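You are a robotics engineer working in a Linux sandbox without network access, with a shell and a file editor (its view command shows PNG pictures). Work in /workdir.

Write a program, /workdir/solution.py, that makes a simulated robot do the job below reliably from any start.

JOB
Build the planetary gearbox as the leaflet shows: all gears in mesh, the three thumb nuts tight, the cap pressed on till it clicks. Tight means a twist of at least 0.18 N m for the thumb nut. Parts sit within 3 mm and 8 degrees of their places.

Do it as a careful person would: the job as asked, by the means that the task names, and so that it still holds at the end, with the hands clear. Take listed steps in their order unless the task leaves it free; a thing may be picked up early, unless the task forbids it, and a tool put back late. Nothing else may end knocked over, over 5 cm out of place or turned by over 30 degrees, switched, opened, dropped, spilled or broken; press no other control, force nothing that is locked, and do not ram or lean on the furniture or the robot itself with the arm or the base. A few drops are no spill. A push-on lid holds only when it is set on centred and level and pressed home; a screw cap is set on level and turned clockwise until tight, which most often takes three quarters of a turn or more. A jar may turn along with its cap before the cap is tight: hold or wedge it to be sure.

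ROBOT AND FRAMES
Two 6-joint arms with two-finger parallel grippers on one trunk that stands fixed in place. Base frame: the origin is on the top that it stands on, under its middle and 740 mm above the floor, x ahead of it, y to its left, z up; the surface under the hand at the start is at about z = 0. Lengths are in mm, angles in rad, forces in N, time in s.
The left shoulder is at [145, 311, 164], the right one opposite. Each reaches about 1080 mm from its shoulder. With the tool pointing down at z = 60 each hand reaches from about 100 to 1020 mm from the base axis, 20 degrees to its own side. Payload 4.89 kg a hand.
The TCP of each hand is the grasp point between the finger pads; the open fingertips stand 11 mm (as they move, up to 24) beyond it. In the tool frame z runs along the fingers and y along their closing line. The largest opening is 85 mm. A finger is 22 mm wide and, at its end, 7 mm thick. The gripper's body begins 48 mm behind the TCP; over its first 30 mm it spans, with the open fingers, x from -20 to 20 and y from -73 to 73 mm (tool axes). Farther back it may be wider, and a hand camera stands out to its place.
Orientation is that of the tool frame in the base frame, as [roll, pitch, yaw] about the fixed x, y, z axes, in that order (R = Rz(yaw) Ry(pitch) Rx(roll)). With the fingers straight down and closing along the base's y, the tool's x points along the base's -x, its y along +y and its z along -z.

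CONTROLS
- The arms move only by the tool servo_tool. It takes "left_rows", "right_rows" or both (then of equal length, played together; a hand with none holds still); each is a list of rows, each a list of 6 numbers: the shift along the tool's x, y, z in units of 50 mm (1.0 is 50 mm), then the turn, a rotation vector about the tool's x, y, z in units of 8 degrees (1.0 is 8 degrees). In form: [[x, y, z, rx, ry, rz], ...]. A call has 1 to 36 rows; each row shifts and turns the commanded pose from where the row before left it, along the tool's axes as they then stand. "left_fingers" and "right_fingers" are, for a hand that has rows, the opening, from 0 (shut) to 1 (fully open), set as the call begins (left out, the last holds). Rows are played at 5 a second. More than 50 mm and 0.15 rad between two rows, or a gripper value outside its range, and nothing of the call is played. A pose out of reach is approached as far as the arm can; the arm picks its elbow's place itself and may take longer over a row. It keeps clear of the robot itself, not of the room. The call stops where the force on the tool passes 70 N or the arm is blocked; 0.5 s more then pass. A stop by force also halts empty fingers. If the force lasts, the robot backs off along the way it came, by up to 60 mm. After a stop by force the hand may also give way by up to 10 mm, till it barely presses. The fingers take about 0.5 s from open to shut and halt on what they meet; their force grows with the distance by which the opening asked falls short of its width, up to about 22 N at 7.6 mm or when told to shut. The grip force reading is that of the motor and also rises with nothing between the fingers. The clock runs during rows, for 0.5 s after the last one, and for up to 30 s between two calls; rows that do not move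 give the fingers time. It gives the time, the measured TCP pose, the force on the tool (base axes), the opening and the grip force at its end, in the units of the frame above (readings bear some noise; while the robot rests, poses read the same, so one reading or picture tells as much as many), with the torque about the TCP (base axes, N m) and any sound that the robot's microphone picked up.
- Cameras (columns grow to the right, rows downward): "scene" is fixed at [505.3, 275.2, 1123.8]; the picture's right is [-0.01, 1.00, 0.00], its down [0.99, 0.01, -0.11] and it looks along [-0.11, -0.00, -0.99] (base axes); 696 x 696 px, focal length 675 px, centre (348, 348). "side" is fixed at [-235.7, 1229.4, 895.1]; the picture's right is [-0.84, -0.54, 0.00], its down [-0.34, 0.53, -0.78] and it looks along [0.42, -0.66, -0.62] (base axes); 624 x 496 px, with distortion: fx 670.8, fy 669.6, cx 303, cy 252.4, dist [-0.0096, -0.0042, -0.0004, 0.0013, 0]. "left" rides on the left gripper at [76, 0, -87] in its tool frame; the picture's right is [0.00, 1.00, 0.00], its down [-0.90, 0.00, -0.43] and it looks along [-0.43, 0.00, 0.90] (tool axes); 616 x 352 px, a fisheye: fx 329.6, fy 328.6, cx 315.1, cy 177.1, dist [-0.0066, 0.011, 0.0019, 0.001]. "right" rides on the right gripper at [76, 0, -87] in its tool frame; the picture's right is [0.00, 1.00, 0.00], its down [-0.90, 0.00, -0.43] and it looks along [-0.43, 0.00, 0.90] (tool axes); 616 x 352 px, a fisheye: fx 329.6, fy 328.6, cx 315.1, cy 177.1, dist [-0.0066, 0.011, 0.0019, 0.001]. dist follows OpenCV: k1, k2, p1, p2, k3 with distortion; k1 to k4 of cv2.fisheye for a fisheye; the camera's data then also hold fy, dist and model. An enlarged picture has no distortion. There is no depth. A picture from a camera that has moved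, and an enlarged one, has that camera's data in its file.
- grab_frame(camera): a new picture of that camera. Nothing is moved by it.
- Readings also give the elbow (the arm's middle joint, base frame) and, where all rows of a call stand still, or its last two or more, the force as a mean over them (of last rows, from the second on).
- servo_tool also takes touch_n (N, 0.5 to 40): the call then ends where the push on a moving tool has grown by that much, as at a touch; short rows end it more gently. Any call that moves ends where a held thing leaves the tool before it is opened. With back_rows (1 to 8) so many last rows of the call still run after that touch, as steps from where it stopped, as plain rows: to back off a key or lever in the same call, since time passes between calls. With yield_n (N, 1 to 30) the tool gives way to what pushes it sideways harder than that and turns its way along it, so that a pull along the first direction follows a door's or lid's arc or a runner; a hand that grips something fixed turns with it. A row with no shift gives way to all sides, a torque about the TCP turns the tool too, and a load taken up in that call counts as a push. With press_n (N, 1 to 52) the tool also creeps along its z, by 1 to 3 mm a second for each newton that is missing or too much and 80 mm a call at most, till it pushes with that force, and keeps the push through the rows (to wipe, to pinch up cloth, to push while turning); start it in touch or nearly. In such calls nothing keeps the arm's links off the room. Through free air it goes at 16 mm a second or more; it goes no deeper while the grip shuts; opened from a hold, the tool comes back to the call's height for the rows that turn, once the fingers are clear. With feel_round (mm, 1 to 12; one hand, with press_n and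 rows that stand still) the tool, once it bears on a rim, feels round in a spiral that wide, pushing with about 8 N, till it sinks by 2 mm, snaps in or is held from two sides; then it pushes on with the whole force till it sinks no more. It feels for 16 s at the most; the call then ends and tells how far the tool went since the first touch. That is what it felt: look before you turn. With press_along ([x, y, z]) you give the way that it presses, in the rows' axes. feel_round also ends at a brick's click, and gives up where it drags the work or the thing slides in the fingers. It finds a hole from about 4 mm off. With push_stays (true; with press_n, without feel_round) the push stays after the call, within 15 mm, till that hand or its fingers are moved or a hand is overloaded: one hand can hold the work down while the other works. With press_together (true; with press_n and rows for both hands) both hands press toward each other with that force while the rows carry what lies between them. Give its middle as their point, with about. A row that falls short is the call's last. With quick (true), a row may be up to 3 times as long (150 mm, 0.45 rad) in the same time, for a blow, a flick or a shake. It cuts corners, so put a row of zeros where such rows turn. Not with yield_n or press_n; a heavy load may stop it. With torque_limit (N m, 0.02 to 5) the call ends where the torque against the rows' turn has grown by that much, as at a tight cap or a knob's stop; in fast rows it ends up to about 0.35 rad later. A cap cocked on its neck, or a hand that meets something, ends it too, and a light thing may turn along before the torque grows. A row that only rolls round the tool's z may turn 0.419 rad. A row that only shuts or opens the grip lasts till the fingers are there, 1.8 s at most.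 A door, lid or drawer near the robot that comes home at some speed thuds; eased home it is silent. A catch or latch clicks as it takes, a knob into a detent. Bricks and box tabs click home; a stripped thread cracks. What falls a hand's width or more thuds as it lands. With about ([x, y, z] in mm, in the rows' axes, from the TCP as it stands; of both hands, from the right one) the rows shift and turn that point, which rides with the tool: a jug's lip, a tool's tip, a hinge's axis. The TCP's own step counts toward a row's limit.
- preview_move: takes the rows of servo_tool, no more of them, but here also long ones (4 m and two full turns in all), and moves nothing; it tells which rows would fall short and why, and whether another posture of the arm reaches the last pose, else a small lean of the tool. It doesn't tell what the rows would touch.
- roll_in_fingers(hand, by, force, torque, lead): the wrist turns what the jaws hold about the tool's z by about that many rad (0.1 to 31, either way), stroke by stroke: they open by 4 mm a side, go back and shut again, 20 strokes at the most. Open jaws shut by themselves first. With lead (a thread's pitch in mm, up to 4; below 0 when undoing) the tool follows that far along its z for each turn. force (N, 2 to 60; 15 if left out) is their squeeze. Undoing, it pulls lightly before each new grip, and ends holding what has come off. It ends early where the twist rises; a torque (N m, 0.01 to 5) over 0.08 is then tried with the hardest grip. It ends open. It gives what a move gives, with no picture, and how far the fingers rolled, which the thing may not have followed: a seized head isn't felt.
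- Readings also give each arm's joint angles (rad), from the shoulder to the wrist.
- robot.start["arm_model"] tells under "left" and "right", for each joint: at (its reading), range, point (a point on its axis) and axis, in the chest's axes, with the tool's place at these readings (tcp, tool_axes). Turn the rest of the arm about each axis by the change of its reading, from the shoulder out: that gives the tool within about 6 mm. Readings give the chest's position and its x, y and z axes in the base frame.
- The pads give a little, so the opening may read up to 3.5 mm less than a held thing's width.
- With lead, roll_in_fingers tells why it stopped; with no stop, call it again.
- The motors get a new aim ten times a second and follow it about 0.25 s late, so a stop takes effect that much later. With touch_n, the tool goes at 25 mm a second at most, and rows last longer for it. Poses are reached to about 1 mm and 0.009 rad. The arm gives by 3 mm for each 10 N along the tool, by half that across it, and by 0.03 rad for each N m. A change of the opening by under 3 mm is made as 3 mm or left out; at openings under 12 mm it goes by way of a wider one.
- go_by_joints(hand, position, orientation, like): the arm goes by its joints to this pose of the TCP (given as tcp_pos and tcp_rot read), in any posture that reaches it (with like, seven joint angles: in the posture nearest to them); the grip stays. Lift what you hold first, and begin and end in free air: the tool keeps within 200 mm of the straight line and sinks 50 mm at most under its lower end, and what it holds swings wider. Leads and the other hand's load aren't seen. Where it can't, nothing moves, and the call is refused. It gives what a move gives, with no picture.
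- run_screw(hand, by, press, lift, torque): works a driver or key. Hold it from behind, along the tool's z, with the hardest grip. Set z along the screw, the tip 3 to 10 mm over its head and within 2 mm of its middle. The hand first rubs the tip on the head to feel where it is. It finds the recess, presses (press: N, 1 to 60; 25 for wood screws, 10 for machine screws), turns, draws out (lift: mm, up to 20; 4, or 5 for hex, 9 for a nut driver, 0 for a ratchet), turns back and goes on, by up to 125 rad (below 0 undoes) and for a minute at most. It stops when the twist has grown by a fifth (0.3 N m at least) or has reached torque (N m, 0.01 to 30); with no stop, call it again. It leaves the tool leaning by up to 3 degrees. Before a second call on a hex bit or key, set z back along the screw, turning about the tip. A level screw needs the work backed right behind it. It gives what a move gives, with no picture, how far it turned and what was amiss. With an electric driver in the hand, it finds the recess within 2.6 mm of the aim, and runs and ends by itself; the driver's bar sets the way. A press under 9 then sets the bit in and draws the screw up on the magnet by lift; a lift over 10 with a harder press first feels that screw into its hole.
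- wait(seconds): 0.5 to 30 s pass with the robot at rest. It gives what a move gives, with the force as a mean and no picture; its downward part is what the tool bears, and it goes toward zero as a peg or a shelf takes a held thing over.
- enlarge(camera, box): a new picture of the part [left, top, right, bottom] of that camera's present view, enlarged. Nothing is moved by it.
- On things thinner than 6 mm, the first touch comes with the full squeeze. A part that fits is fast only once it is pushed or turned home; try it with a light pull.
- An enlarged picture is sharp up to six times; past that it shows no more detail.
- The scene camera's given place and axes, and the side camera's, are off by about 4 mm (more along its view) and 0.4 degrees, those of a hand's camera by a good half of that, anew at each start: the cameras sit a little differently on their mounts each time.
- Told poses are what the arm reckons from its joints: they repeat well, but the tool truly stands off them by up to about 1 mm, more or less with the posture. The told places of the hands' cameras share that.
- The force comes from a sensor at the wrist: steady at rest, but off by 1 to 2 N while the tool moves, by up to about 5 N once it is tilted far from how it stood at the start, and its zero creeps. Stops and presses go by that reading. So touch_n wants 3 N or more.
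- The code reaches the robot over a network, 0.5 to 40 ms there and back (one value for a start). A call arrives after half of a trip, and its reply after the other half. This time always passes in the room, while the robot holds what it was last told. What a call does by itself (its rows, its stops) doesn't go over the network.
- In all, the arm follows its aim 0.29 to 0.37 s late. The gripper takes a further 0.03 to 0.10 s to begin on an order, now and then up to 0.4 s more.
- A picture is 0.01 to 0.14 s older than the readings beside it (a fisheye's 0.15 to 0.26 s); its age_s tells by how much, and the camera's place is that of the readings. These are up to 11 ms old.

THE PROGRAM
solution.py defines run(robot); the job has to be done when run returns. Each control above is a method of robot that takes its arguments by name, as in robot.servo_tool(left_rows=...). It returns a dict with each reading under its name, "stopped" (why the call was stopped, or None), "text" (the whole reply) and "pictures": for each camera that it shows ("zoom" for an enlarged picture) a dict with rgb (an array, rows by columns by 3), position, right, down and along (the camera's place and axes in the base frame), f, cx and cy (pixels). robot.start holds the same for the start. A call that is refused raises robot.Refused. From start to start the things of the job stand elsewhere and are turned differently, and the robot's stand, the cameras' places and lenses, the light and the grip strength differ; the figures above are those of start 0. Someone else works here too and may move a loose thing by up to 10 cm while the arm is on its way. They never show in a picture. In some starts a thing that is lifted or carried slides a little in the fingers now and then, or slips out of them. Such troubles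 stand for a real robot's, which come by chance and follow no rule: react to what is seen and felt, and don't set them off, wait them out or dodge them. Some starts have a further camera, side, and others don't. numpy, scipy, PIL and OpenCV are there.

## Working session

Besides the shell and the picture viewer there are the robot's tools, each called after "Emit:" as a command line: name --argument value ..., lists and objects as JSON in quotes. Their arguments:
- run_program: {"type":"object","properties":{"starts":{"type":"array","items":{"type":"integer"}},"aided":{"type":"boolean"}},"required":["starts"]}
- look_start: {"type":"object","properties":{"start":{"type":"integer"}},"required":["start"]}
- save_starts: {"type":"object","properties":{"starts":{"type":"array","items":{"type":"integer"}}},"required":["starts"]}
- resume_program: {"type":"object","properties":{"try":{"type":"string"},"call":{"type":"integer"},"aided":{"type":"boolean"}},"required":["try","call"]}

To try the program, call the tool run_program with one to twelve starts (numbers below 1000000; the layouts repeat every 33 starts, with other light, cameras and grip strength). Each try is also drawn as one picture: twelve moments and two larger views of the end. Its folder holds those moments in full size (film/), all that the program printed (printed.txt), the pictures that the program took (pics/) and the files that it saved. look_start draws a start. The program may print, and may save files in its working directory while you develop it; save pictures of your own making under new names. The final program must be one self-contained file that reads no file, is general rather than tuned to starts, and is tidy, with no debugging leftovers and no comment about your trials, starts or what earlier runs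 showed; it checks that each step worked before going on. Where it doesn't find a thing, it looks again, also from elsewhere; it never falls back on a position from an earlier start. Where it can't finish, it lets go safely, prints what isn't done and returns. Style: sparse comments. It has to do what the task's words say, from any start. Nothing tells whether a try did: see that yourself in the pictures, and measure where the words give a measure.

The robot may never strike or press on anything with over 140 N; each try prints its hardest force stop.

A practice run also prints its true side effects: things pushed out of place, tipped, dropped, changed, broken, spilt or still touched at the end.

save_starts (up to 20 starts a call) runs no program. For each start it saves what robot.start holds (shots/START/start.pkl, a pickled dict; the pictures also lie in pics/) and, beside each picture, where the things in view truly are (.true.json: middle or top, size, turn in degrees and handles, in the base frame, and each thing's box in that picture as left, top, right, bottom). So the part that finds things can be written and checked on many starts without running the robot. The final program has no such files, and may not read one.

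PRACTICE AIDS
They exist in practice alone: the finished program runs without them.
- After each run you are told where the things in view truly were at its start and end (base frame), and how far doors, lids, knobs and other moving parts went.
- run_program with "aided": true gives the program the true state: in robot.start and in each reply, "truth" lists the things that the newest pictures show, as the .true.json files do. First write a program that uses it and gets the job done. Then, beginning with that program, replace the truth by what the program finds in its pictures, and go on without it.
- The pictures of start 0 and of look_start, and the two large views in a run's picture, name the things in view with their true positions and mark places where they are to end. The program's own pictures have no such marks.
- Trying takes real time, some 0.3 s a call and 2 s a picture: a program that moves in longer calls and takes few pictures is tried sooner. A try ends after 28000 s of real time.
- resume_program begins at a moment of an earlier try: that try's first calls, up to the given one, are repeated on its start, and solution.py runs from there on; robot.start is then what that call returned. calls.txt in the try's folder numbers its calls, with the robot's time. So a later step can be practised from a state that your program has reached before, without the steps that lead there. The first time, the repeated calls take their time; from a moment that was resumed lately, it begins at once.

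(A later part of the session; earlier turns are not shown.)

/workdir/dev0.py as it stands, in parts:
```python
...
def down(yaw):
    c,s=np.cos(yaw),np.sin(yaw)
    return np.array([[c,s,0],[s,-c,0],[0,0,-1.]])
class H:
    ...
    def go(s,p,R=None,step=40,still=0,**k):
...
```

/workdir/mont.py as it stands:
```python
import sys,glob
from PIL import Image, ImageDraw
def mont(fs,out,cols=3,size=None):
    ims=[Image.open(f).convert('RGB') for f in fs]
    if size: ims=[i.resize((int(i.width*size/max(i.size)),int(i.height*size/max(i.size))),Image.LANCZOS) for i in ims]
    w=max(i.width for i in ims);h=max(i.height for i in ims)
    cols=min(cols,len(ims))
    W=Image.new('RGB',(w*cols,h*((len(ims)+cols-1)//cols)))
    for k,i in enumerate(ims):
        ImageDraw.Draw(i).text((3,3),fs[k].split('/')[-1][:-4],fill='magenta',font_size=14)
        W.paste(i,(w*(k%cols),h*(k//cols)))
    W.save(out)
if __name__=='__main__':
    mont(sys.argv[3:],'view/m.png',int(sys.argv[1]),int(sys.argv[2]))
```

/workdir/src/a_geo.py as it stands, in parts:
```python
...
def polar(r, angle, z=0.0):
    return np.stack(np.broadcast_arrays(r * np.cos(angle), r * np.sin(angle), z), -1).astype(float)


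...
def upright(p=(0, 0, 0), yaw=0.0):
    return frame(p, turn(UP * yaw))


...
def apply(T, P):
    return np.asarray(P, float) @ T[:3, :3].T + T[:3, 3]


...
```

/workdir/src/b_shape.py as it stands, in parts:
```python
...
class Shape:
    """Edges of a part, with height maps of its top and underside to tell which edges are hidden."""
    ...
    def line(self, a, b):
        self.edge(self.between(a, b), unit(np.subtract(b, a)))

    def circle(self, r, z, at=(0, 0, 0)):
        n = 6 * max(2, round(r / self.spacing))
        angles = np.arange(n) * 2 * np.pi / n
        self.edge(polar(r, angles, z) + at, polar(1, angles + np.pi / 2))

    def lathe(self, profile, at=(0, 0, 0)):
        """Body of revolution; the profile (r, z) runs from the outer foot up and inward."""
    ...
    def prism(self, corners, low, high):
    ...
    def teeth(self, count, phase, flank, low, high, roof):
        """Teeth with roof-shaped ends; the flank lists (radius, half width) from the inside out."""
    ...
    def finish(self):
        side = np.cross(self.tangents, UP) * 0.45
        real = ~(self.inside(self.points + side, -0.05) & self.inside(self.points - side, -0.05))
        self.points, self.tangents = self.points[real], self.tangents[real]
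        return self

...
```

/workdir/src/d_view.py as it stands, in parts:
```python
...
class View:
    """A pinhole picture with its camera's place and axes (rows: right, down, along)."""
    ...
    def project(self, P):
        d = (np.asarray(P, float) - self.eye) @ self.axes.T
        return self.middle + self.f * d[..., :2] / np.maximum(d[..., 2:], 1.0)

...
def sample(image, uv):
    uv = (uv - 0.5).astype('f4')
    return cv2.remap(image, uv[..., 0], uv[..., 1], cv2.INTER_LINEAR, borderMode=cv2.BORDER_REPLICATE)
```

```bash
cd /workdir && cat mod0.py mod1.py mod3.py cal0.py; ls shots/0 shots/0/pics runs/007_start1 | head -60; cat shots/0/pics/*scene*.true.json | head -c 3000
```

```text
exec(open('src/a_geo.py').read()+open('src/b_shape.py').read()+open('src/d_view.py').read())
import pickle,sys
from PIL import Image, ImageDraw
np.set_printoptions(precision=2,suppress=True,linewidth=200)
A0=unit([[0,1,0],[-.9027,0,-.4302],[-.4302,0,.9027]])
D=pickle.load(open('runs/007_start1/cal.pkl','rb'))
def mk(d,m):
    n,r,p=d[:3]
    A=np.array([p['right'],p['down'],p['along']]); R=A.T@A0
    return View(p,np.array(r[n+'_tcp_pos'])+R@(np.array([76,0,-87])+m[:3]),A0@turn(m[3:6]*DEG).T@R.T,1+m[6]/100)
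def calib(hand):
    ds=[d for d in D if d[0]==hand and d[3]=='base']
    s=Shape(60,45,0,3); s.circle(55,45);s.circle(48,45);s.circle(7.9,37.6)
    x=np.r_[np.zeros(7),319.6,90.6,0]; ims=[mk(d,x).smooth for d in ds]
    for w in (12,8,5,3,2):
        M=[]
        for d,im in zip(ds,ims):
            v=mk(d,x); v.smooth=im; uv,n=v.trace(upright(x[7:]),s.points,s.tangents); o,c=v.snap(uv,n,w); M.append((uv+o[:,None]*n,n,c/(c+4)))
        def res(x): return [np.sum((mk(d,x).project(s.points+x[7:])-q)*n,1)*c for d,(q,n,c) in zip(ds,M)]
        x=least_squares(lambda x:np.r_[np.concatenate(res(x)),x[:3]*.1,x[6]*30],x,loss='soft_l1',f_scale=w/8).x
    print(hand,x,np.round([np.median(abs(r)) for r in res(x)],2)); return x
if __name__=='__main__':
    C={h:calib(h) for h in ('right','left')}; pickle.dump(C,open('mount7.pkl','wb'))
from mod0 import *
C=pickle.load(open('mount7.pkl','rb'))
def views(*names): return [mk(d,C[d[0]]) for d in D if d[3] in names]
def side(v,c,R,z0,z1,res):
    az=heading(v.eye-c)+np.pi/2
    r,z=np.meshgrid(np.arange(-R,R,res),np.arange(z1,z0,-res))
    im=Image.fromarray(sample(v.rgb,v.project(c+polar(r,az,z))))
    d=ImageDraw.Draw(im)
    for k in range(int(z0),int(z1)):
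        y=(z1-k)/res; d.line([0,y,10 if k%5 else 25,y],fill='blue'); d.point([R/res,y],fill='blue')
        if k%5==0: d.text((27,y-6),str(k),fill='blue'); d.line([R/res-3,y,R/res+3,y],fill='blue')
    return im
def top(v,c,R,z,res,yaw=0):
    x,y=np.meshgrid(np.arange(-R,R,res),np.arange(R,-R,-res))
    im=Image.fromarray(sample(v.rgb,v.project(apply(upright(c,yaw*DEG),np.stack([x,y,x*0+z],-1)))))
    d=ImageDraw.Draw(im)
    for k in range(-int(R),int(R)):
        u=(k+R)/res; l=1 if k%5 else 4; d.line([u,R/res-l,u,R/res+l],fill='cyan'); d.line([R/res-l,u,R/res+l,u],fill='cyan')
    return im
if __name__=='__main__':
    ims=[]
    for name,c,R,z,yaw in [('planet',(306,-99,0),20,8,-163),('sun',(159,-150,0),20,8,-136),('mc',(173,-52,0),40,24,-150),('crank',(592,-141,0),32,12,-73),('ring',(255,263,0),80,24,-93),('lid',(429,353,0),80,3,-7)]:
        c=np.array(c,float); V=views(name); v=max(V,key=lambda v:unit(v.eye-c)[2])
        ims.append(top(v,c,R,z,2*R/520,yaw))
    W=Image.new('RGB',(520*3,520*2))
    for k,im in enumerate(ims): W.paste(im,(520*(k%3),520*(k//3)))
    W.save('view/m.png')
from mod0 import *
EARS=np.radians([90,210,330])
s=Shape(70,110,3,2.); s.lathe([(55,35.4),(55,45.8),(48,45.8),(48,43.4),(15.15,43.4),(14.15,42.4),(14.15,38.4),(7.95,38.4)])
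for a in EARS: s.lathe([(8.9,10),(8.9,45.8),(2.9,45.8),(2.9,107.3),(2,108.4),(0,108.4)],polar(60,a))
s.finish()
def go(ds,B,tag):
    M=[]
    for d in ds:
        v=mk(d,np.zeros(7)); x=np.r_[B[:2],0,B[2]]
        for w in (14,10,8,5,3,2):
            T=upright(x[:3],x[3]*DEG)
            if w in(14,3): P,t=v.edges(s,T)
            uv,n=v.trace(T,P,t); o,c=v.snap(uv,n,w); q=uv+o[:,None]*n; c=c*c/(c*c+9)
            x=least_squares(lambda x:np.sum((v.project(apply(upright(x[:3],x[3]*DEG),P))-q)*n,1)*c,x,loss='cauchy',f_scale=w/3).x
        M.append((P,q,n,c))
    def r1(d,m,x,dp=0): P,q,n,c=m; return np.sum((mk(d,x).project(apply(upright(x[7:10]+dp,x[10]*DEG),P))-q)*n,1)*c
    x=np.r_[np.zeros(7),B[:2],0,B[2]]
    x=least_squares(lambda x:np.r_[np.concatenate([r1(d,m,x) for d,m in zip(ds,M)]),x[9]*3,x[6]*1000],x,loss='soft_l1',f_scale=.5).x
    print(tag,x)
    for d,m in zip(ds,M):
        e=least_squares(lambda e:r1(d,m,x+np.r_[np.zeros(10),e[3]],e[:3]),np.zeros(4),loss='cauchy',f_scale=.5).x
        n=d[0]; A=np.array([d[2][k] for k in('right','down','along')]); R=A.T@A0
        dr=np.degrees(rotvec(Rotation.from_euler('xyz',d[1][n+'_tcp_rot']).as_matrix()@R.T))
        print('  ',(np.array(d[1][n+'_tcp_pos'])-[*B[:2],0]).round().astype(int),np.degrees(rotvec(R@downward(yaw=np.pi)[:3,:3].T)).round().astype(int),'err',e,'cam-tcp',d[2]['position']-d[1][n+'_tcp_pos']-R@[75.7,0,-87],'dr',dr)
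D6=pickle.load(open('runs/006_start1/cal.pkl','rb'))
for h in ('right','left'): go([d for d in D6 if d[0]==h]+[d for d in D if d[0]==h and d[3]=='base'],(319.6,90.6,-89.1),h)
import pickle, numpy as np, cv2, sys
from scipy.spatial.transform import Rotation as Rot
from scipy.optimize import least_squares
np.set_printoptions(precision=3,suppress=True,linewidth=200)
A0=np.array([[0,1,0],[-.9027,0,-.4302],[-.4302,0,.9027]]); A0/=np.linalg.norm(A0,axis=1)[:,None]
def proj(P,C,A,p,fs=0,fa=0):
    d=(P-C)@A.T
    return np.stack([p['cx']+p['f']*(1+fs)*d[:,0]/d[:,2],p['cy']+p['f']*(1+fs+fa)*d[:,1]/d[:,2]],1)
def edges(img,uv,n,w):
    s=np.arange(-w-1,w+1.01,.5); t=n[:,::-1]*[1,-1]
    pr=0
    for k in (-2,-1,0,1,2):
        q=(uv+k*t)[:,None]+s[None,:,None]*n[:,None]-.5
        pr=pr+cv2.remap(img,q[...,0].astype('f4'),q[...,1].astype('f4'),cv2.INTER_LINEAR)/5
    g=np.linalg.norm(pr[:,2:]-pr[:,:-2],axis=2); s=s[1:-1]
    i=np.argmax(g[:,1:-1],1)+1; r=np.arange(len(i))
    a,b,c=g[r,i-1],g[r,i],g[r,i+1]
    ok=(b>a)&(b>c)&(b>4)
    return s[i]+.25*(a-c)/(a-2*b+c-1e-9),ok
def run(start,hand,mode,B,circ0,free):
    data=[d for d in pickle.load(open(f'runs/006_start{start}/cal.pkl','rb')) if d[0]==hand]
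    V=[]
    for n,r,p in data:
        A=np.array([p['right'],p['down'],p['along']]); R=A.T@A0
        C=p['position'] if mode=='told' else np.array(r[n+'_tcp_pos'])+R@[76,0,-87]
        V.append((C,R,p,cv2.GaussianBlur(p['rgb'].astype('f4'),(0,0),.8)))
    x=np.r_[np.zeros(6),B,0,0,0,0,np.ravel(circ0)]
    th=np.linspace(0,2*np.pi,90,endpoint=False)
    def pts(x,dt=0):
        P=np.concatenate([np.stack([r*np.cos(th+dt),r*np.sin(th+dt),th*0+z-45],1) for r,z in x[12:].reshape(-1,2)])
        return Rot.from_rotvec(np.radians([x[10],x[11],0])).apply(P)+[x[6],x[7],45]
    def pr(x,v,dt=0):
        C,R,p,_=v
        return proj(pts(x,dt),C+R@x[:3],A0@Rot.from_rotvec(np.radians(x[3:6])).as_matrix().T@R.T,p,x[8]/100,x[9]/100)
    for w in (10,8,6,3,2):
        M=[]
        for v in V:
            uv=pr(x,v); t=pr(x,v,1e-3)-uv; t/=np.linalg.norm(t,axis=1)[:,None]; n=t[:,::-1]*[1,-1]
            o,ok=edges(v[3],uv,n,w); M.append((uv+o[:,None]*n,n,ok))
        def res(x): return [np.sum((pr(x,v)-q)*n,1)[ok] for v,(q,n,ok) in zip(V,M)]
        x=least_squares(lambda x:np.r_[np.concatenate(res(x)),x[2]*100,x[8:12]*(1 if free and w<7 else 1e3)*np.array([1,1,1,1]),(x[12:]-np.ravel(circ0))*(10 if w>7 else .1)],x,loss='soft_l1',f_scale=w/8).x
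    print(start,hand,mode,'mount',x[:6],'B',x[6:8],'f,tilt',x[8:12],'\n   circ',x[12:],'med res',np.round([np.median(abs(r)) for r in res(x)],2))
for s,B in ((1,(320,91)),(2,(324,63.3)),(4,(312,18))):
  for h in ('right','left'):
    for mode in ('told','tcp'):
        run(s,h,mode,B,[(55,45),(48,45),(7.9,37.5)],True)
runs/007_start1:
cal.pkl
calls.txt
film
film.png
log.txt
pics
printed.txt
solution.py

shots/0:
pics
start.pkl

shots/0/pics:
000_left.json
000_left.png
000_left.true.json
000_right.json
000_right.png
000_right.true.json
000_scene.json
000_scene.png
000_scene.true.json
000_side.json
000_side.png
000_side.true.json
{"time_s": 0.0, "things": [{"name": "gearbox base", "centre": [307.0, 279.0, 54.0], "size": [150.0, 150.0, 109.0], "yaw": -91.0, "tilt": 0, "foot_top_z": [0.0, 109.0], "box": [305, 258, 397, 349]}, {"name": "ring gear", "centre": [224.0, 482.0, 12.0], "size": [121.0, 124.0, 24.0], "yaw": -71.0, "tilt": 0, "foot_top_z": [0.0, 24.0], "box": [431, 218, 506, 292]}, {"name": "ring gear", "centre": [160.0, 670.0, 12.0], "size": [121.0, 124.0, 24.0], "yaw": 177.0, "tilt": 0, "foot_top_z": [0.0, 24.0], "box": [545, 185, 622, 258]}, {"name": "output carrier", "centre": [455.0, 352.0, 24.0], "size": [68.0, 61.0, 47.0], "yaw": -24.0, "tilt": 0, "foot_top_z": [0.0, 47.0], "box": [377, 378, 419, 417]}, {"name": "middle carrier", "centre": [638.0, 72.0, 20.0], "size": [68.0, 61.0, 40.0], "yaw": 86.0, "tilt": 0, "foot_top_z": [0.0, 40.0], "box": [199, 483, 242, 524]}, {"name": "planet gear", "centre": [470.0, -8.0, 9.0], "size": [34.0, 34.0, 18.0], "yaw": 37.0, "tilt": 0, "foot_top_z": [0.0, 18.0]}, {"name": "planet gear", "centre": [192.0, 209.0, 9.0], "size": [34.0, 34.0, 18.0], "yaw": 7.0, "tilt": 0, "foot_top_z": [0.0, 18.0], "box": [301, 226, 321, 246]}, {"name":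 "planet gear", "centre": [177.0, 295.0, 9.0], "size": [34.0, 34.0, 18.0], "yaw": 50.0, "tilt": 0, "foot_top_z": [0.0, 18.0], "box": [352, 222, 372, 238]}, {"name": "planet gear", "centre": [485.0, 160.0, 9.0], "size": [34.0, 34.0, 18.0], "yaw": -180.0, "tilt": 0, "foot_top_z": [0.0, 18.0], "box": [267, 398, 288, 419]}, {"name": "planet gear", "centre": [496.0, 93.0, 9.0], "size": [34.0, 34.0, 18.0], "yaw": 148.0, "tilt": 0, "foot_top_z": [0.0, 18.0], "box": [226, 405, 247, 426]}, {"name": "planet gear", "centre": [478.0, 252.0, 9.0], "size": [34.0, 34.0, 18.0], "yaw": -109.0, "tilt": 0, "foot_top_z": [0.0, 18.0], "box": [323, 395, 344, 416]}, {"name": "sun gear", "centre": [138.0, -66.0, 28.0], "size": [34.0, 34.0, 56.0], "yaw": 55.0, "tilt": 0, "foot_top_z": [0.0, 56.0], "box": [139, 191, 160, 213]}, {"name": "gearbox lid", "centre": [392.0, 495.0, 8.0], "size": [121.0, 124.0, 15.0], "yaw": 171.0, "tilt": 0, "foot_top_z": [0.0, 15.0], "box": [443, 324, 517, 396]}, {"name": "ball bearing", "centre": [356.0, 609.0, 4.0], "size": [28.0, 28.0, 8.0], "yaw": -177.0, "tilt": 0, "foot_top_z": [0.0, 8.0], "box": [539, 327, 557, 344]}, {"name": "ball bearing", "centre": [439.0, 605.0, 4.0], "size": [28.0, 28.0, 8.0], "yaw": 7.0, "tilt": 0, "foot_top_z": [0.0, 8.0], "box": [538, 376, 556, 393]}, {"name": "gearbox crank", "centre": [99.0, 161.0, 16.0], "size": [54.0, 22.0, 32.0], "yaw": -12.0, "tilt": 0, "foot_top_z": [0.0, 32.0], "box": [275, 166, 292, 198]}]}
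```

View /workdir/start0/pics/000_scene.png

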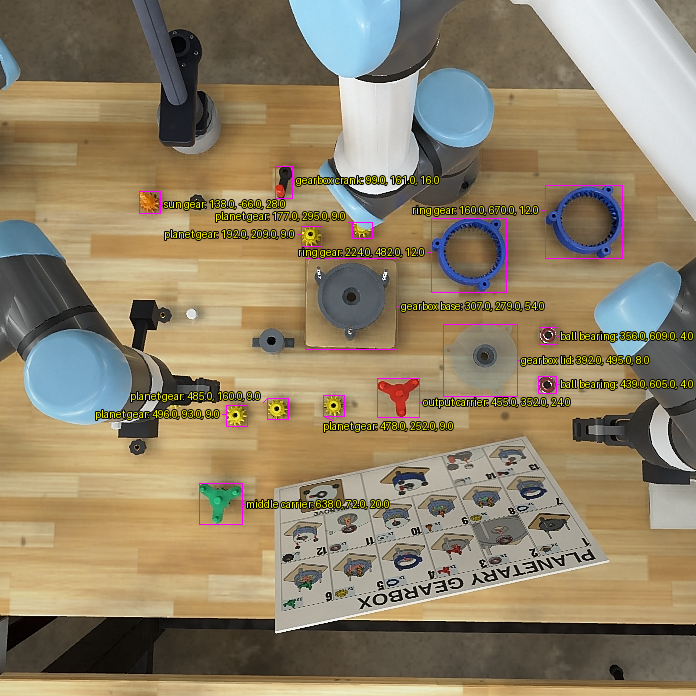

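View /workdir/start0/pics/000_side.png

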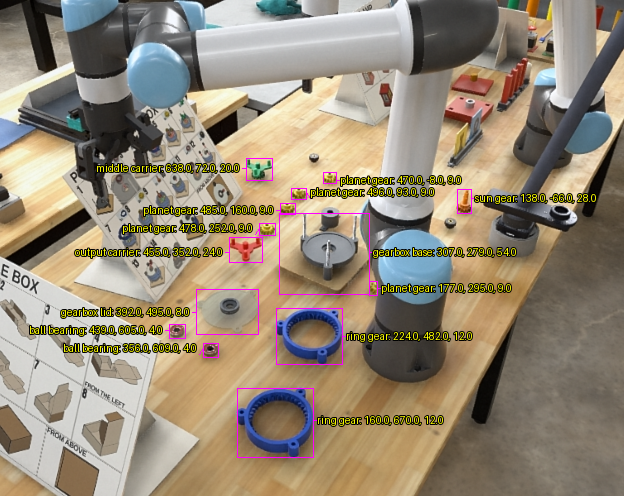

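```bash
cd /workdir && python3 -c "
import pickle,json,glob,numpy as np
for s in range(33):
    d=pickle.load(open(f'shots/{s}/start.pkl','rb'))
    if s==0: print(d.keys()); print(d['arm_model']['left'])
    th={}
    for f in glob.glob(f'shots/{s}/pics/*.true.json'):
        for t in json.load(open(f))['things']: th[(t['name'],tuple(t['centre']))]=t
    sc=d['pictures']['scene']; n=0
    for t in th.values():
        q=np.array(t['centre'])-sc['position']; w=q@sc['along']; u=sc['cx']+sc['f']*(q@sc['right'])/w; v=sc['cy']+sc['f']*(q@sc['down'])/w
        n+= (10<u<686 and 10<v<686)
    b=[t for t in th.values() if t['name']=='gearbox base'][0]
    print(s,len(th),n,b['centre'][:2],b['yaw'],np.round(sc['position']),round(sc['f']),'dist' in sc,np.round(d['left_tcp_pos']),np.round(d['right_tcp_pos']))
"; grep -a -A12 touch runs/007_start1/log.txt | head -40
```

```text
dict_keys(['stopped', 'text', 'clock', 'left_tcp_pos', 'left_tcp_rot', 'left_force', 'left_ft_torque', 'left_width', 'left_grip_force', 'left_joint angles', 'left_elbow', 'right_tcp_pos', 'right_tcp_rot', 'right_force', 'right_ft_torque', 'right_width', 'right_grip_force', 'right_joint angles', 'right_elbow', 'chest position', 'chest axes', 'pictures', 'arm_model'])
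{'at': [-0.66584, -0.0555, 0.0, 1.70588, 1.65056, 1.5708, -0.66602], 'range': [[-2.96706, 2.96706], [-1.65806, 1.95477], [0.0, 0.0], [0.03491, 2.86234], [-1.15192, 4.76475], [-2.96706, 2.96706], [-3.05433, 3.05433]], 'point': [[60.0, 420.0, 0.0], [145.3, 311.5, 0.0], [145.3, 311.5, 0.0], [45.8, 399.9, 424.4], [353.0, 641.3, 393.3], [431.5, 541.5, 393.3], [510.2, 603.2, 293.3]], 'axis': [[0.0, 0.0, -1.0], [-0.6178, 0.7864, 0.0], [0.0, 0.0, 0.0], [-0.6178, 0.7864, 0.0], [0.6178, -0.7864, 0.0], [0.7864, 0.6178, 0.0003], [-0.0003, -0.0002, 1.0]], 'slides': [False, False, False, False, False, False, False], 'tcp': [510.2, 603.3, 151.2], 'tool_axes': [[-1.0, 0.0001, -0.0003], [0.0001, 1.0, 0.0002], [0.0003, 0.0002, -1.0]]}
0 16 16 [307.0, 279.0] -91.0 [ 505.  275. 1124.] 675 False [510. 603. 315.] [472.  50. 287.]
1 16 16 [325.0, 91.0] -89.0 [ 140.  137. 1138.] 696 False [536. 375. 271.] [ 637. -241.  258.]
2 16 16 [329.0, 64.0] -83.0 [ 449.   64. 1153.] 713 False [649. 473. 313.] [ 546. -132.  288.]
3 16 16 [410.0, -6.0] 21.0 [  58.  192. 1153.] 713 False [539. 154. 314.] [ 634. -431.  328.]
4 16 16 [317.0, 18.0] -92.0 [ 186.   97. 1118.] 625 False [533. 176. 355.] [ 622. -311.  299.]
5 16 16 [270.0, 50.0] -90.0 [ -21. -200. 1121.] 796 False [490. 274. 332.] [ 514. -224.  336.]
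6 16 16 [312.0, -97.0] 94.0 [ 913. -311. 1445.] 776 False [387. -32. 345.] [ 508. -626.  254.]
7 16 16 [374.0, 18.0] -77.0 [  84.  187. 1174.] 658 False [536. 165. 337.] [ 624. -409.  329.]
8 16 16 [216.0, -38.0] -85.0 [ 989. -103.  738.] 591 False [551. 108. 284.] [ 520. -333.  343.]
9 16 16 [311.0, 199.0] -93.0 [  18.   27. 1046.] 778 False [540. 562. 329.] [474.  29. 268.]
10 16 16 [320.0, 298.0] -91.0 [  54.   95. 1077.] 634 False [383. 498. 347.] [470.  68. 271.]
11 16 16 [167.0, -37.0] -7.0 [  27.   12. 1112.] 708 False [560.  27. 329.] [ 465. -412.  356.]
12 16 16 [242.0, 178.0] -89.0 [  47.   50. 1170.] 638 False [660. 432. 314.] [552. -97. 265.]
13 16 16 [323.0, 46.0] -91.0 [ 111.  -96. 1143.] 801 False [559. 276. 266.] [ 530. -182.  297.]
14 16 16 [390.0, 19.0] 152.0 [  10.   65. 1117.] 748 False [518. 215. 337.] [ 601. -350.  295.]
15 16 16 [278.0, 145.0] -88.0 [ -44.   97. 1131.] 718 False [565. 332. 265.] [ 546. -129.  327.]
16 16 16 [300.0, -9.0] -97.0 [  88.  116. 1128.] 646 False [539. 158. 310.] [ 483. -284.  321.]
17 16 16 [205.0, 98.0] -92.0 [ 137.   71. 1122.] 678 False [574. 336. 349.] [ 537. -161.  332.]
18 16 16 [342.0, 190.0] -66.0 [ 480.  141. 1164.] 674 False [638. 480. 290.] [ 592. -134.  279.]
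19 16 16 [356.0, -67.0] 27.0 [  54.  -99. 1113.] 668 False [557.  64. 339.] [ 514. -372.  260.]
20 16 16 [318.0, 25.0] -9.0 [ 118.   20. 1115.] 706 False [557.  67. 288.] [ 490. -437.  263.]
21 16 16 [323.0, 220.0] 169.0 [ -95.  -14. 1486.] 956 False [488. 631. 298.] [474.  27. 300.]
22 16 16 [254.0, 73.0] 89.0 [  54.   76. 1169.] 615 False [608. 297. 358.] [ 552. -247.  275.]
23 16 16 [324.0, 12.0] -91.0 [ -14.  137. 1111.] 713 False [551. 108. 290.] [ 578. -355.  304.]
24 16 16 [185.0, -49.0] 161.0 [ 590. -248. 1526.] 830 False [475.   3. 266.] [ 481. -582.  350.]
25 16 16 [311.0, 288.0] -79.0 [ 472.  350. 1472.] 956 False [448. 507. 265.] [474.   3. 272.]
26 16 16 [320.0, -100.0] -90.0 [-102.  -16.  840.] 281 False [560.  40. 333.] [ 340. -748.  290.]
27 16 16 [310.0, 48.0] -91.0 [ 6.400e+01 -1.000e+00  1.128e+03] 608 False [545. 134. 320.] [ 484. -283.  340.]
28 16 16 [192.0, -32.0] 171.0 [-112. -152. 1579.] 895 False [388. -20. 334.] [ 496. -554.  322.]
29 16 16 [274.0, 9.0] -168.0 [  34.  137. 1062.] 742 False [542. 147. 315.] [ 637. -276.  260.]
30 16 15 [160.0, 0.0] -98.0 [  23.  281. 1076.] 746 False [546. 131. 281.] [ 571. -417.  273.]
31 16 16 [303.0, 20.0] -86.0 [  82.  176. 1113.] 724 False [537. 268. 316.] [ 521. -209.  358.]
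32 16 16 [320.0, 100.0] -90.0 [-101.    3.  839.] 338 False [542. 293. 343.] [ 620. -193.  286.]
touch clock: 38.1
left_tcp_pos: [400.3, 449.9, 400.1]
left_tcp_rot: [-3.141, 0.0, -3.141]
left_force: [0.9, -0.1, 0.1]
left_ft_torque: [0.02, 0.13, 0.0]
left_width: 85.1
left_grip_force: 0.0
left_joint angles: [-0.49, -0.405, 0.0, 1.751, 1.344, 1.571, -0.49]
left_elbow: [-85.0, 334.8, 555.0]
right_tcp_pos: [320.3, 120.6, 67.3]
right_tcp_rot: [-3.14, 0.0, -3.136]
right_force: [0.4, -0.1, 1.1]
right_ft_torque: [0.02, 0.07, 0.0]
--
touch clock: 158.1
left_tcp_pos: [319.1, 120.4, 67.7]
left_tcp_rot: [3.138, 0.002, -3.142]
left_force: [0.4, -0.1, 0.7]
left_ft_torque: [-0.03, 0.06, 0.03]
left_width: 0.0
left_grip_force: 34.3
left_joint angles: [0.515, -0.005, 0.0, 2.368, 2.363, 1.574, 0.517]
left_elbow: [55.0, 415.0, 589.1]
right_tcp_pos: [399.8, -449.0, 399.8]
right_tcp_rot: [-3.141, -0.007, 3.142]
right_force: [-0.5, 0.9, -0.3]
right_ft_torque: [-0.13, -0.05, -0.03]
```

```bash
cd /workdir && cat > src/c_parts.py <<'EOF'


POSTS = np.radians([90, 210, 330])
PINS = np.radians([30, 150, 270])
FLANK = [(11.8, 1.88), (14, 2.04), (15.5, 1.62), (17.2, 0.76)]


def base_shape():
    s = Shape(70, 109, 3, 2.5)
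    s.lathe([(55, 35.5), (55, 45.8), (48, 45.8), (48, 43.4), (15.15, 43.4), (14.15, 42.4), (14.15, 38.4), (7.95, 38.4)])
    for at in polar(60, POSTS):
        s.lathe([(8.9, 10), (8.9, 45.8), (2.9, 45.8), (2.9, 107.3), (2, 108.4), (0, 108.4)], at)
    return s.finish()


def bearing_shape():
    s = Shape(14, 8, 0, 1.5)
    s.lathe([(14, 0.3), (14, 7.8), (6.1, 7.8)])
    s.finish()
    s.circle(11.7, 8)
    s.circle(8.2, 8)
    return s


def carrier_shape(plate, geared):
    s = Shape(38, plate + 21.2, 3, 2)
    top = plate + 5
    s.lathe([(16, plate), (16, top), (6, top), (6, top + 13.65), (4.6, top + 15.1), (0, top + 15.1)])
    for angle in PINS:
        s.prism(apply(upright(yaw=angle), [(5, -8, 0), (30, -8, 0), (30, 8, 0), (5, 8, 0)]), plate, top)
        s.lathe([(8, plate), (8, top), (4, top), (4, top + 14.8), (2.82, top + 16.2), (0, top + 16.2)], polar(30, angle))
    if geared:
        s.teeth(12, 0, FLANK, 0, 10, 2.1)
    stem = 11.5 if geared else 6
    s.lathe([(stem, 0), (stem, plate), (0, plate)])
    return s.finish()


def ring_shape():
    s = Shape(69, 23.6, 3, 3)
    s.lathe([(55, 0), (55, 23.6), (48, 23.6)])
    for at in polar(60, POSTS):
        s.lathe([(8.45, 0), (8.45, 23.6), (3.3, 23.6)], at)
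    s.teeth(36, 0, [(42.8, 0.65), (48, 3.3)], 3.5, 17.5, 2.8)
    return s.finish()


def planet_shape():
    s = Shape(17.5, 18, 12, 1.5)
    s.teeth(12, 0, FLANK, 0, 10, 2.1)
    s.lathe([(11.9, 0), (11.9, 9.5), (8, 9.5), (8, 17.5), (7.57, 18), (4.26, 18)])
    return s.finish()


def sun_shape():
    s = Shape(17.5, 56, 6, 1.5)
    s.teeth(12, 0, FLANK, 0, 10, 2.1)
    s.lathe([(11.3, 0), (11.3, 17), (5.8, 17), (5.8, 36.2), (0, 36.2)])
    s.prism(polar(5.7, np.arange(6) * 60 * DEG), 36.2, 46.6)
    s.lathe([(3.63, 46.6), (3.63, 55), (2.6, 56), (0, 56)])
    return s.finish()


def lid_shape():
    s = Shape(69, 15, 3, 2.5)
    s.lathe([(55, 0), (55, 5), (19, 5), (19, 15), (15.1, 15), (14.15, 14), (14.15, 10), (7.4, 10)])
    for at in polar(60, POSTS):
        s.lathe([(8.85, 0), (8.85, 5), (3.4, 5)], at)
    return s.finish()


def nut_shape():
    s = Shape(13.1, 17, 8, 1.2)
    angles = np.arange(64) * np.pi / 32
    s.prism(polar(12.25 + 0.8 * np.cos(8 * angles), angles), 7, 17)
    s.lathe([(7.2, 0), (7.2, 7), (0, 7)])
    s.finish()
    s.circle(4.5, 17)
    s.circle(3.3, 17)
    return s


def crank_shape():
    s = Shape(44, 32, 1, 1.5)
    s.lathe([(11, 0), (11, 12), (0, 12)])
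    s.prism([(8, -6.9), (42.6, -6.9), (42.6, 6.9), (8, 6.9)], 0, 6.6)
    s.lathe([(7, 6.6), (7, 29.7), (5, 32), (0, 32)], (36, 0, 0))
    s.finish()
    for a, b in itertools.pairwise(polar(5.95, np.arange(7) * 60 * DEG, 12)):
        s.line(a, b)
    return s


def cap_shape():
    s = Shape(9, 12, 0, 1.2)
    s.lathe([(9, 0), (9, 10), (7, 12), (0, 12)])
    return s.finish()


def holder_shape():
    s = Shape(19.5, 31, 0, 2)
    s.lathe([(19.5, 0), (19.5, 31), (7, 31)])
    return s.finish()


SHAPES = {'base': base_shape(), 'bearing': bearing_shape(), 'output carrier': carrier_shape(25.5, False),
          'middle carrier': carrier_shape(18.8, True), 'ring': ring_shape(), 'planet': planet_shape(),
          'sun': sun_shape(), 'lid': lid_shape(), 'nut': nut_shape(), 'crank': crank_shape(), 'cap': cap_shape(),
          'holder': holder_shape()}
EOF
cat > probe.py <<'EOF'
import sys
def run(robot):
    sys.stdout=open('log.txt','w')
    np.set_printoptions(precision=2,suppress=True,linewidth=200)
    L,R=H(robot,'left'),H(robot,'right')
    data=[]
    def shot(name,cam,box):
        p=robot.enlarge(camera=cam,box=box)['pictures']['zoom']; data.append((name,L.p,L.R,R.p,R.R,p))
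    for h,y in ((L,450),(R,-450)):
        h.go([h.p[0],h.p[1],400]); h.go([400,y,400])
    def pv(h,path):
        rows=[];p,Rc=h.p,h.R
        for q,Rq in path:
            rows.append([float(x) for x in (*(Rc.T@(np.array(q)-p)/50),*(Rot.from_matrix(Rc.T@Rq).as_rotvec()/np.radians(8)))]); p,Rc=np.array(q),Rq
        try: r=robot.preview_move(**{h.n+'_rows':rows})
        except robot.Refused as e: return 'REF '+str(e)
        return {k:v for k,v in r.items() if k!='pictures'}
    for yaw in (180,90,20):
        Rq=down(np.radians(yaw))
        print('own',yaw,pv(L,[([400,420,200],down(np.radians(90+yaw/2))),([400,420,35],Rq)]+[([340-5*i,420,35],Rq) for i in range(32)]))
    for yaw in (180,90):
        Rq=down(np.radians(yaw))
        for z in (35,200,350):
            print('mast x',yaw,z,pv(L,[([300,0,200],down(np.radians(90+yaw/2))),([300,0,z],Rq)]+[([200-6*i,0,z],Rq) for i in range(32)]))
            print('mast y',yaw,z,pv(L,[([300,0,200],down(np.radians(90+yaw/2))),([200,170,z],Rq)]+[([30,170-5*i,z],Rq) for i in range(32)]))
    R.go([420,-100,150],down(np.pi),fingers=20)
    tl=down(np.pi/2)@Rot.from_rotvec([0,-np.radians(64.5),0]).as_matrix()
    L.go([420,200,200],tl,still=2)
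    shot('hand_y','left',[140,1,490,351])
    R.go([420,-100,150],down(-np.pi/2),still=2)
    shot('hand_x','left',[140,1,490,351]); shot('fing_x','left',[255,220,375,340])
    R.go([420,-100,150],down(np.pi),still=2); shot('fing_y','left',[255,220,375,340])
    R.go([420,-450,300])
    L.go([350,0,150],down(0.01)@Rot.from_rotvec([0,-np.radians(50),0]).as_matrix(),still=2)
    shot('mast','left',[100,1,530,351])
    if 'side' in robot.start['pictures']: shot('side','side',[0,0,620,490])
    pickle.dump(data,open('cal.pkl','wb'))
    sys.stdout.flush()
EOF
cat dev0.py probe.py > solution.py
```

```text
(no output)
```

Emit:
run_program --starts '[5]'

```text
start 5: the program ran to its end; ended at 27 s after 31 calls; force stops 0; side effects: none; picture: runs/008_start5/film.png
truly, at the start (base frame, mm): gearbox base middle [270.0, 50.0, 54.0], turned -90.0 degrees; ring gear middle [199.0, 220.0, 12.0], turned 26.0 degrees; ring gear middle [258.0, 408.0, 12.0], turned -32.0 degrees; output carrier middle [118.0, 67.0, 24.0], turned -94.0 degrees; middle carrier middle [324.0, -237.0, 20.0], turned -89.0 degrees; planet gear middle [327.0, -312.0, 9.0], turned -12.0 degrees; planet gear middle [89.0, -18.0, 9.0], turned 149.0 degrees; planet gear middle [265.0, -330.0, 9.0], turned 40.0 degrees; planet gear middle [385.0, 114.0, 9.0], turned -67.0 degrees; planet gear middle [161.0, -77.0, 9.0], turned -77.0 degrees; planet gear middle [193.0, -198.0, 9.0], turned 130.0 degrees; sun gear middle [285.0, -427.0, 28.0], turned 77.0 degrees; gearbox lid middle [375.0, 263.0, 8.0], turned 0.0 degrees; ball bearing middle [513.0, 469.0, 4.0], turned 6.0 degrees; ball bearing middle [489.0, 407.0, 4.0], turned 28.0 degrees; gearbox crank middle [275.0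, -69.0, 16.0], turned -163.0 degrees
truly, at the end (base frame, mm): gearbox base middle [270.0, 50.0, 54.0], turned -90.0 degrees; ring gear middle [199.0, 220.0, 12.0], turned 26.0 degrees; ring gear middle [258.0, 408.0, 12.0], turned -32.0 degrees; output carrier middle [118.0, 67.0, 24.0], turned -94.0 degrees; middle carrier middle [324.0, -237.0, 20.0], turned -89.0 degrees; planet gear middle [327.0, -312.0, 9.0], turned -12.0 degrees; planet gear middle [89.0, -18.0, 9.0], turned 149.0 degrees; planet gear middle [265.0, -330.0, 9.0], turned 40.0 degrees; planet gear middle [385.0, 114.0, 9.0], turned -67.0 degrees; planet gear middle [161.0, -77.0, 9.0], turned -77.0 degrees; planet gear middle [193.0, -198.0, 9.0], turned 130.0 degrees; sun gear middle [285.0, -427.0, 28.0], turned 77.0 degrees; gearbox lid middle [375.0, 263.0, 8.0], turned 0.0 degrees; ball bearing middle [513.0, 469.0, 4.0], turned 6.0 degrees; ball bearing middle [489.0, 407.0, 4.0], turned 28.0 degrees; gearbox crank middle [275.0, -69.0, 16.0], turned -163.0 degrees
```

```bash
cd /workdir && cut -c1-420 runs/008_start5/log.txt; ls runs/008_start5/pics; python3 mont.py 3 560 runs/008_start5/pics/*zoom*.png
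```

```text
go [489.6 274.4 400. ] err [-0.2  0.1 -0.4] [-0.   -0.11  0.  ] n 2 dt 1.55 clock 1.1 F [-0.3 -0.2 -0.6] w 85.2 None
go [400. 450. 400.] err [-0.2 -0.1 -0.1] [-0.24  0.   -0.  ] n 5 dt 2.25 clock 2.8 F [ 0.1  0.1 -0.2] w 85.2 None
go [ 513.9 -224.5  400. ] err [-0.3  0.  -0.3] [0. 0. 0.] n 2 dt 0.84 clock 3.9 F [-1.7  0.8 -0.3] w 85.2 None
go [ 400. -450.  400.] err [0.2 1.  0.1] [ 0.11 -0.06  0.  ] n 7 dt 1.79 clock 6.0 F [-0.5  0.9  0.9] w 85.2 None
own 180 {'stopped': None, 'text': "left hand would fall short: row 11, 12, 13, 14, 15, 16, 17, 18, 19, 20, 21, 22, 23, 24, 25, 26, 27, 28, 29, 30, 31, 32, 33, 34 (row 11: the arm would meet the robot's body; short by 3.0 mm and 0.0 rad; no clear posture reaches the last pose from here; it does with the tool turned by [0.0, 0.524, 0.0] rad about the base axes)", 'left hand would fall short': "row 11, 12, 13, 14, 15, 1
own 90 {'stopped': None, 'text': "left hand would fall short: row 11, 12, 13, 14, 15, 16, 17, 18, 19, 20, 21, 22, 23, 24, 25, 26, 27, 28, 29, 30, 31, 32, 33, 34 (row 11: the arm would meet the robot's body; short by 3.0 mm and 0.0 rad; no clear posture reaches the last pose from here)", 'left hand would fall short': "row 11, 12, 13, 14, 15, 16, 17, 18, 19, 20, 21, 22, 23, 24, 25, 26, 27, 28, 29, 30, 31, 32, 33, 34 (r
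own 20 {'stopped': None, 'text': 'left hand would fall short: row 2, 3, 4, 5, 6, 7, 8, 9, 10, 11, 12, 13, 14, 15, 16, 17, 18, 19, 20, 21, 22, 23, 24, 25, 26, 27, 28, 29, 30, 31, 32, 33, 34 (row 2: joint 6 at its end (1 is at the shoulder); short by 15.0 mm and 0.14 rad; no clear posture reaches the last pose from here; it does with the tool turned by [0.489, 0.175, 0.0] rad about the base axes)', 'left hand would fal
mast x 180 35 {'stopped': None, 'text': "left hand would fall short: row 19, 20, 21, 22, 23, 24, 25, 26, 27, 28, 29, 30, 31, 32, 33, 34 (row 19: the arm would meet the robot's body; short by 3.0 mm and 0.0 rad; no clear posture reaches the last pose from here)", 'left hand would fall short': "row 19, 20, 21, 22, 23, 24, 25, 26, 27, 28, 29, 30, 31, 32, 33, 34 (row 19: the arm would meet the robot's body; short by 3.0 
mast y 180 35 {'stopped': None, 'text': "left hand would fall short: row 17, 18, 19, 20, 21, 22, 23, 24, 25, 26, 27, 28, 29, 30, 31, 32, 33, 34 (row 17: the arm would meet the robot's body; short by 4.0 mm and 0.0 rad; no clear posture reaches the last pose from here)", 'left hand would fall short': "row 17, 18, 19, 20, 21, 22, 23, 24, 25, 26, 27, 28, 29, 30, 31, 32, 33, 34 (row 17: the arm would meet the robot's bod
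mast x 180 200 {'stopped': None, 'text': "left hand would fall short: row 26, 27, 28, 29, 30, 31, 32, 33, 34 (row 26: the arm would meet the robot's body; short by 5.0 mm and 0.0 rad; no clear posture reaches the last pose from here; it does with the tool turned by [-0.524, 0.0, 0.0] rad about the base axes)", 'left hand would fall short': "row 26, 27, 28, 29, 30, 31, 32, 33, 34 (row 26: the arm would meet the robot'
mast y 180 200 {'stopped': None, 'text': "left hand would fall short: row 32, 33, 34 (row 32: the arm would meet the robot's body; short by 7.0 mm and 0.0 rad; no clear posture reaches the last pose from here; it does with the tool turned by [-0.262, 0.0, 0.0] rad about the base axes)", 'left hand would fall short': "row 32, 33, 34 (row 32: the arm would meet the robot's body; short by 7.0 mm and 0.0 rad; no clear po
mast x 180 350 {'stopped': None, 'text': "left hand would fall short: row 32, 33, 34 (row 32: the arm would meet the robot's body; short by 5.0 mm and 0.0 rad; no clear posture reaches the last pose from here; it does with the tool turned by [-0.192, 0.192, 0.0] rad about the base axes)", 'left hand would fall short': "row 32, 33, 34 (row 32: the arm would meet the robot's body; short by 5.0 mm and 0.0 rad; no clear 
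mast y 180 350 {'stopped': None, 'text': "left hand would fall short: row 34 (row 34: the arm would meet the robot's body; short by 4.0 mm and 0.0 rad; no clear posture reaches the last pose from here; it does with the tool turned by [-0.262, 0.0, 0.0] rad about the base axes)", 'left hand would fall short': "row 34 (row 34: the arm would meet the robot's body; short by 4.0 mm and 0.0 rad; no clear posture reaches th
mast x 90 35 {'stopped': None, 'text': "left hand would fall short: row 19, 20, 21, 22, 23, 24, 25, 26, 27, 28, 29, 30, 31, 32, 33, 34 (row 19: the arm would meet the robot's body; short by 7.0 mm and 0.0 rad; no clear posture reaches the last pose from here)", 'left hand would fall short': "row 19, 20, 21, 22, 23, 24, 25, 26, 27, 28, 29, 30, 31, 32, 33, 34 (row 19: the arm would meet the robot's body; short by 7.0 m
mast y 90 35 {'stopped': None, 'text': "left hand would fall short: row 25, 26, 27, 28, 29, 30, 31, 32, 33, 34 (row 25: the arm would meet the robot's body; short by 3.0 mm and 0.0 rad; no clear posture reaches the last pose from here)", 'left hand would fall short': "row 25, 26, 27, 28, 29, 30, 31, 32, 33, 34 (row 25: the arm would meet the robot's body; short by 3.0 mm and 0.0 rad; no clear posture reaches the last
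mast x 90 200 {'stopped': None, 'text': "left hand would fall short: row 27, 28, 29, 30, 31, 32, 33, 34 (row 27: the arm would meet the robot's body; short by 5.0 mm and 0.0 rad; no clear posture reaches the last pose from here)", 'left hand would fall short': "row 27, 28, 29, 30, 31, 32, 33, 34 (row 27: the arm would meet the robot's body; short by 5.0 mm and 0.0 rad; no clear posture reaches the last pose from here
mast y 90 200 {'stopped': None, 'text': "left hand would fall short: row 31, 32, 33, 34 (row 31: the arm would meet the robot's body; short by 4.0 mm and 0.0 rad; no clear posture reaches the last pose from here)", 'left hand would fall short': "row 31, 32, 33, 34 (row 31: the arm would meet the robot's body; short by 4.0 mm and 0.0 rad; no clear posture reaches the last pose from here)"}
mast x 90 350 {'stopped': None, 'text': "left hand would fall short: row 33, 34 (row 33: the arm would meet the robot's body; short by 4.0 mm and 0.0 rad; no clear posture reaches the last pose from here; it does with the tool turned by [0.0, 0.262, 0.0] rad about the base axes)", 'left hand would fall short': "row 33, 34 (row 33: the arm would meet the robot's body; short by 4.0 mm and 0.0 rad; no clear posture reac
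mast y 90 350 {'stopped': None, 'text': 'every row is in reach', 'every row is in reach': ''}
go [ 420. -100.  150.] err [-0.1 -1.1 -1.2] [-0.09 -0.    0.02] n 11 dt 2.13 clock 9.3 F [-0.3  0.  -0.7] w 20.0 None
go [420. 200. 200.] err [ 0.   0.5 -0.5] [-0.02  0.09  0.11] n 14 dt 2.65 clock 13.2 F [ 0.9  1.8 -1.2] w 85.2 None
go [ 420. -100.  150.] err [0.2 0.3 0.6] [-0.   -0.09 -0.3 ] n 12 dt 3.15 clock 16.7 F [-1.2  0.4 -0.6] w 20.0 None
go [ 420. -100.  150.] err [0.2 0.4 0.2] [0.03 0.23 0.43] n 12 dt 2.88 clock 20.3 F [-0.1  0.  -1.1] w 20.0 None
go [ 420. -450.  300.] err [-0.8  0.2  0.1] [ 0.17 -0.11 -0.06] n 10 dt 1.93 clock 23.0 F [-0.7  1.1 -0.3] w 20.0 None
go [350.   0. 150.] err [-0.6 -0.1 -0.3] [0.13 0.19 0.07] n 12 dt 3.14 clock 26.5 F [ 0.4  1.9 -1.1] w 85.2 None
000_left.json
000_left.png
000_right.json
000_right.png
000_scene.json
000_scene.png
000_side.json
000_side.png
024_zoom.json
024_zoom.png
026_zoom.json
026_zoom.png
027_zoom.json
027_zoom.png
030_zoom.json
030_zoom.png
034_zoom.json
034_zoom.png
035_zoom.json
035_zoom.png
```

View /workdir/view/m.png

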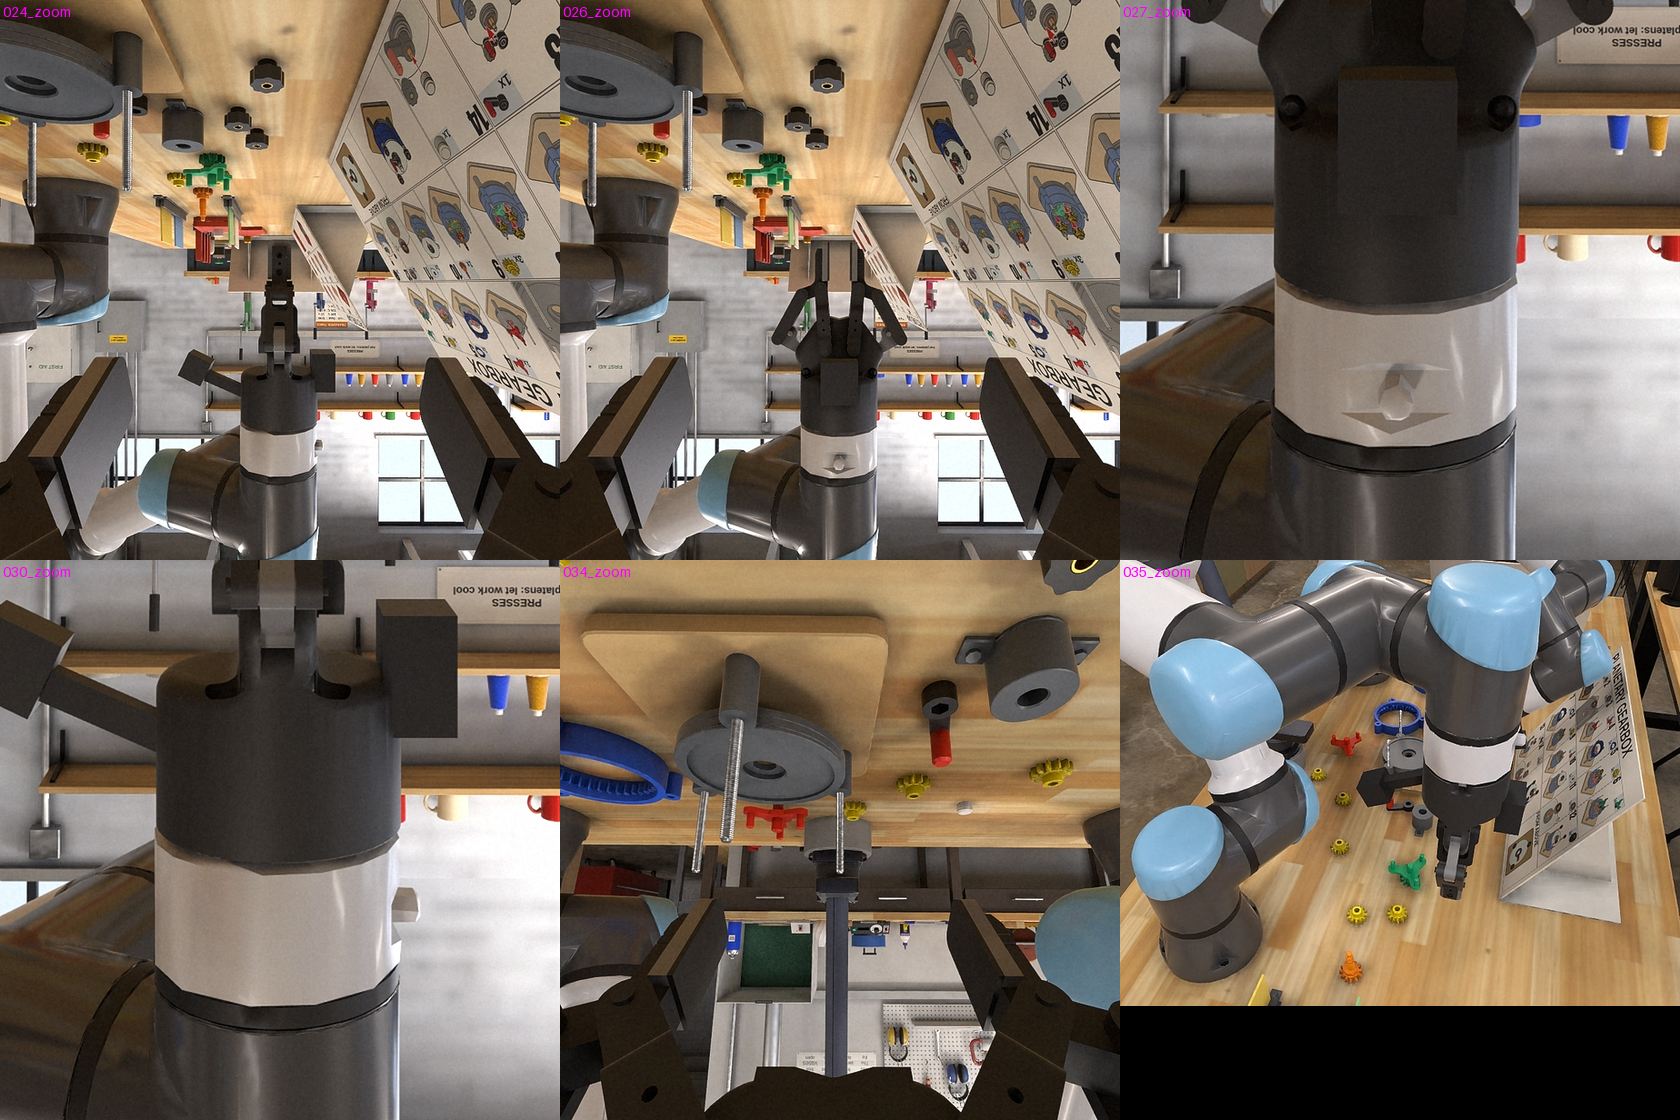

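```bash
cd /workdir && cat > t.py <<'EOF'
exec(open('src/a_geo.py').read()+open('src/b_shape.py').read()+open('src/d_view.py').read())
import pickle
from PIL import Image, ImageDraw
D=pickle.load(open('runs/008_start5/cal.pkl','rb'))
W=Image.new('RGB',(1440,900))
for k,d in enumerate(D[:2]):
    v=View(d[5]); c=d[3]; res=1/3
    x,z=np.meshgrid(np.arange(-120,120,res),np.arange(260,-40,-res))
    im=Image.fromarray((255*(sample(v.rgb,v.project(c+np.stack([x,x*0,z],-1)))/255)**.55).astype('u1')); dr=ImageDraw.Draw(im)
    for a in range(-120,120,20):
        dr.text(((a+120)/res,885),str(a),fill='cyan')
        for b in range(-40,260,20): dr.rectangle([(a+120)/res-1,(260-b)/res-1,(a+120)/res+1,(260-b)/res+1],fill='cyan'); dr.text((0,(260-b)/res),str(b),fill='cyan')
    W.paste(im,(720*k,0))
W.save('view/m.png')
EOF
python3 t.py
```

```text
(no output)
```

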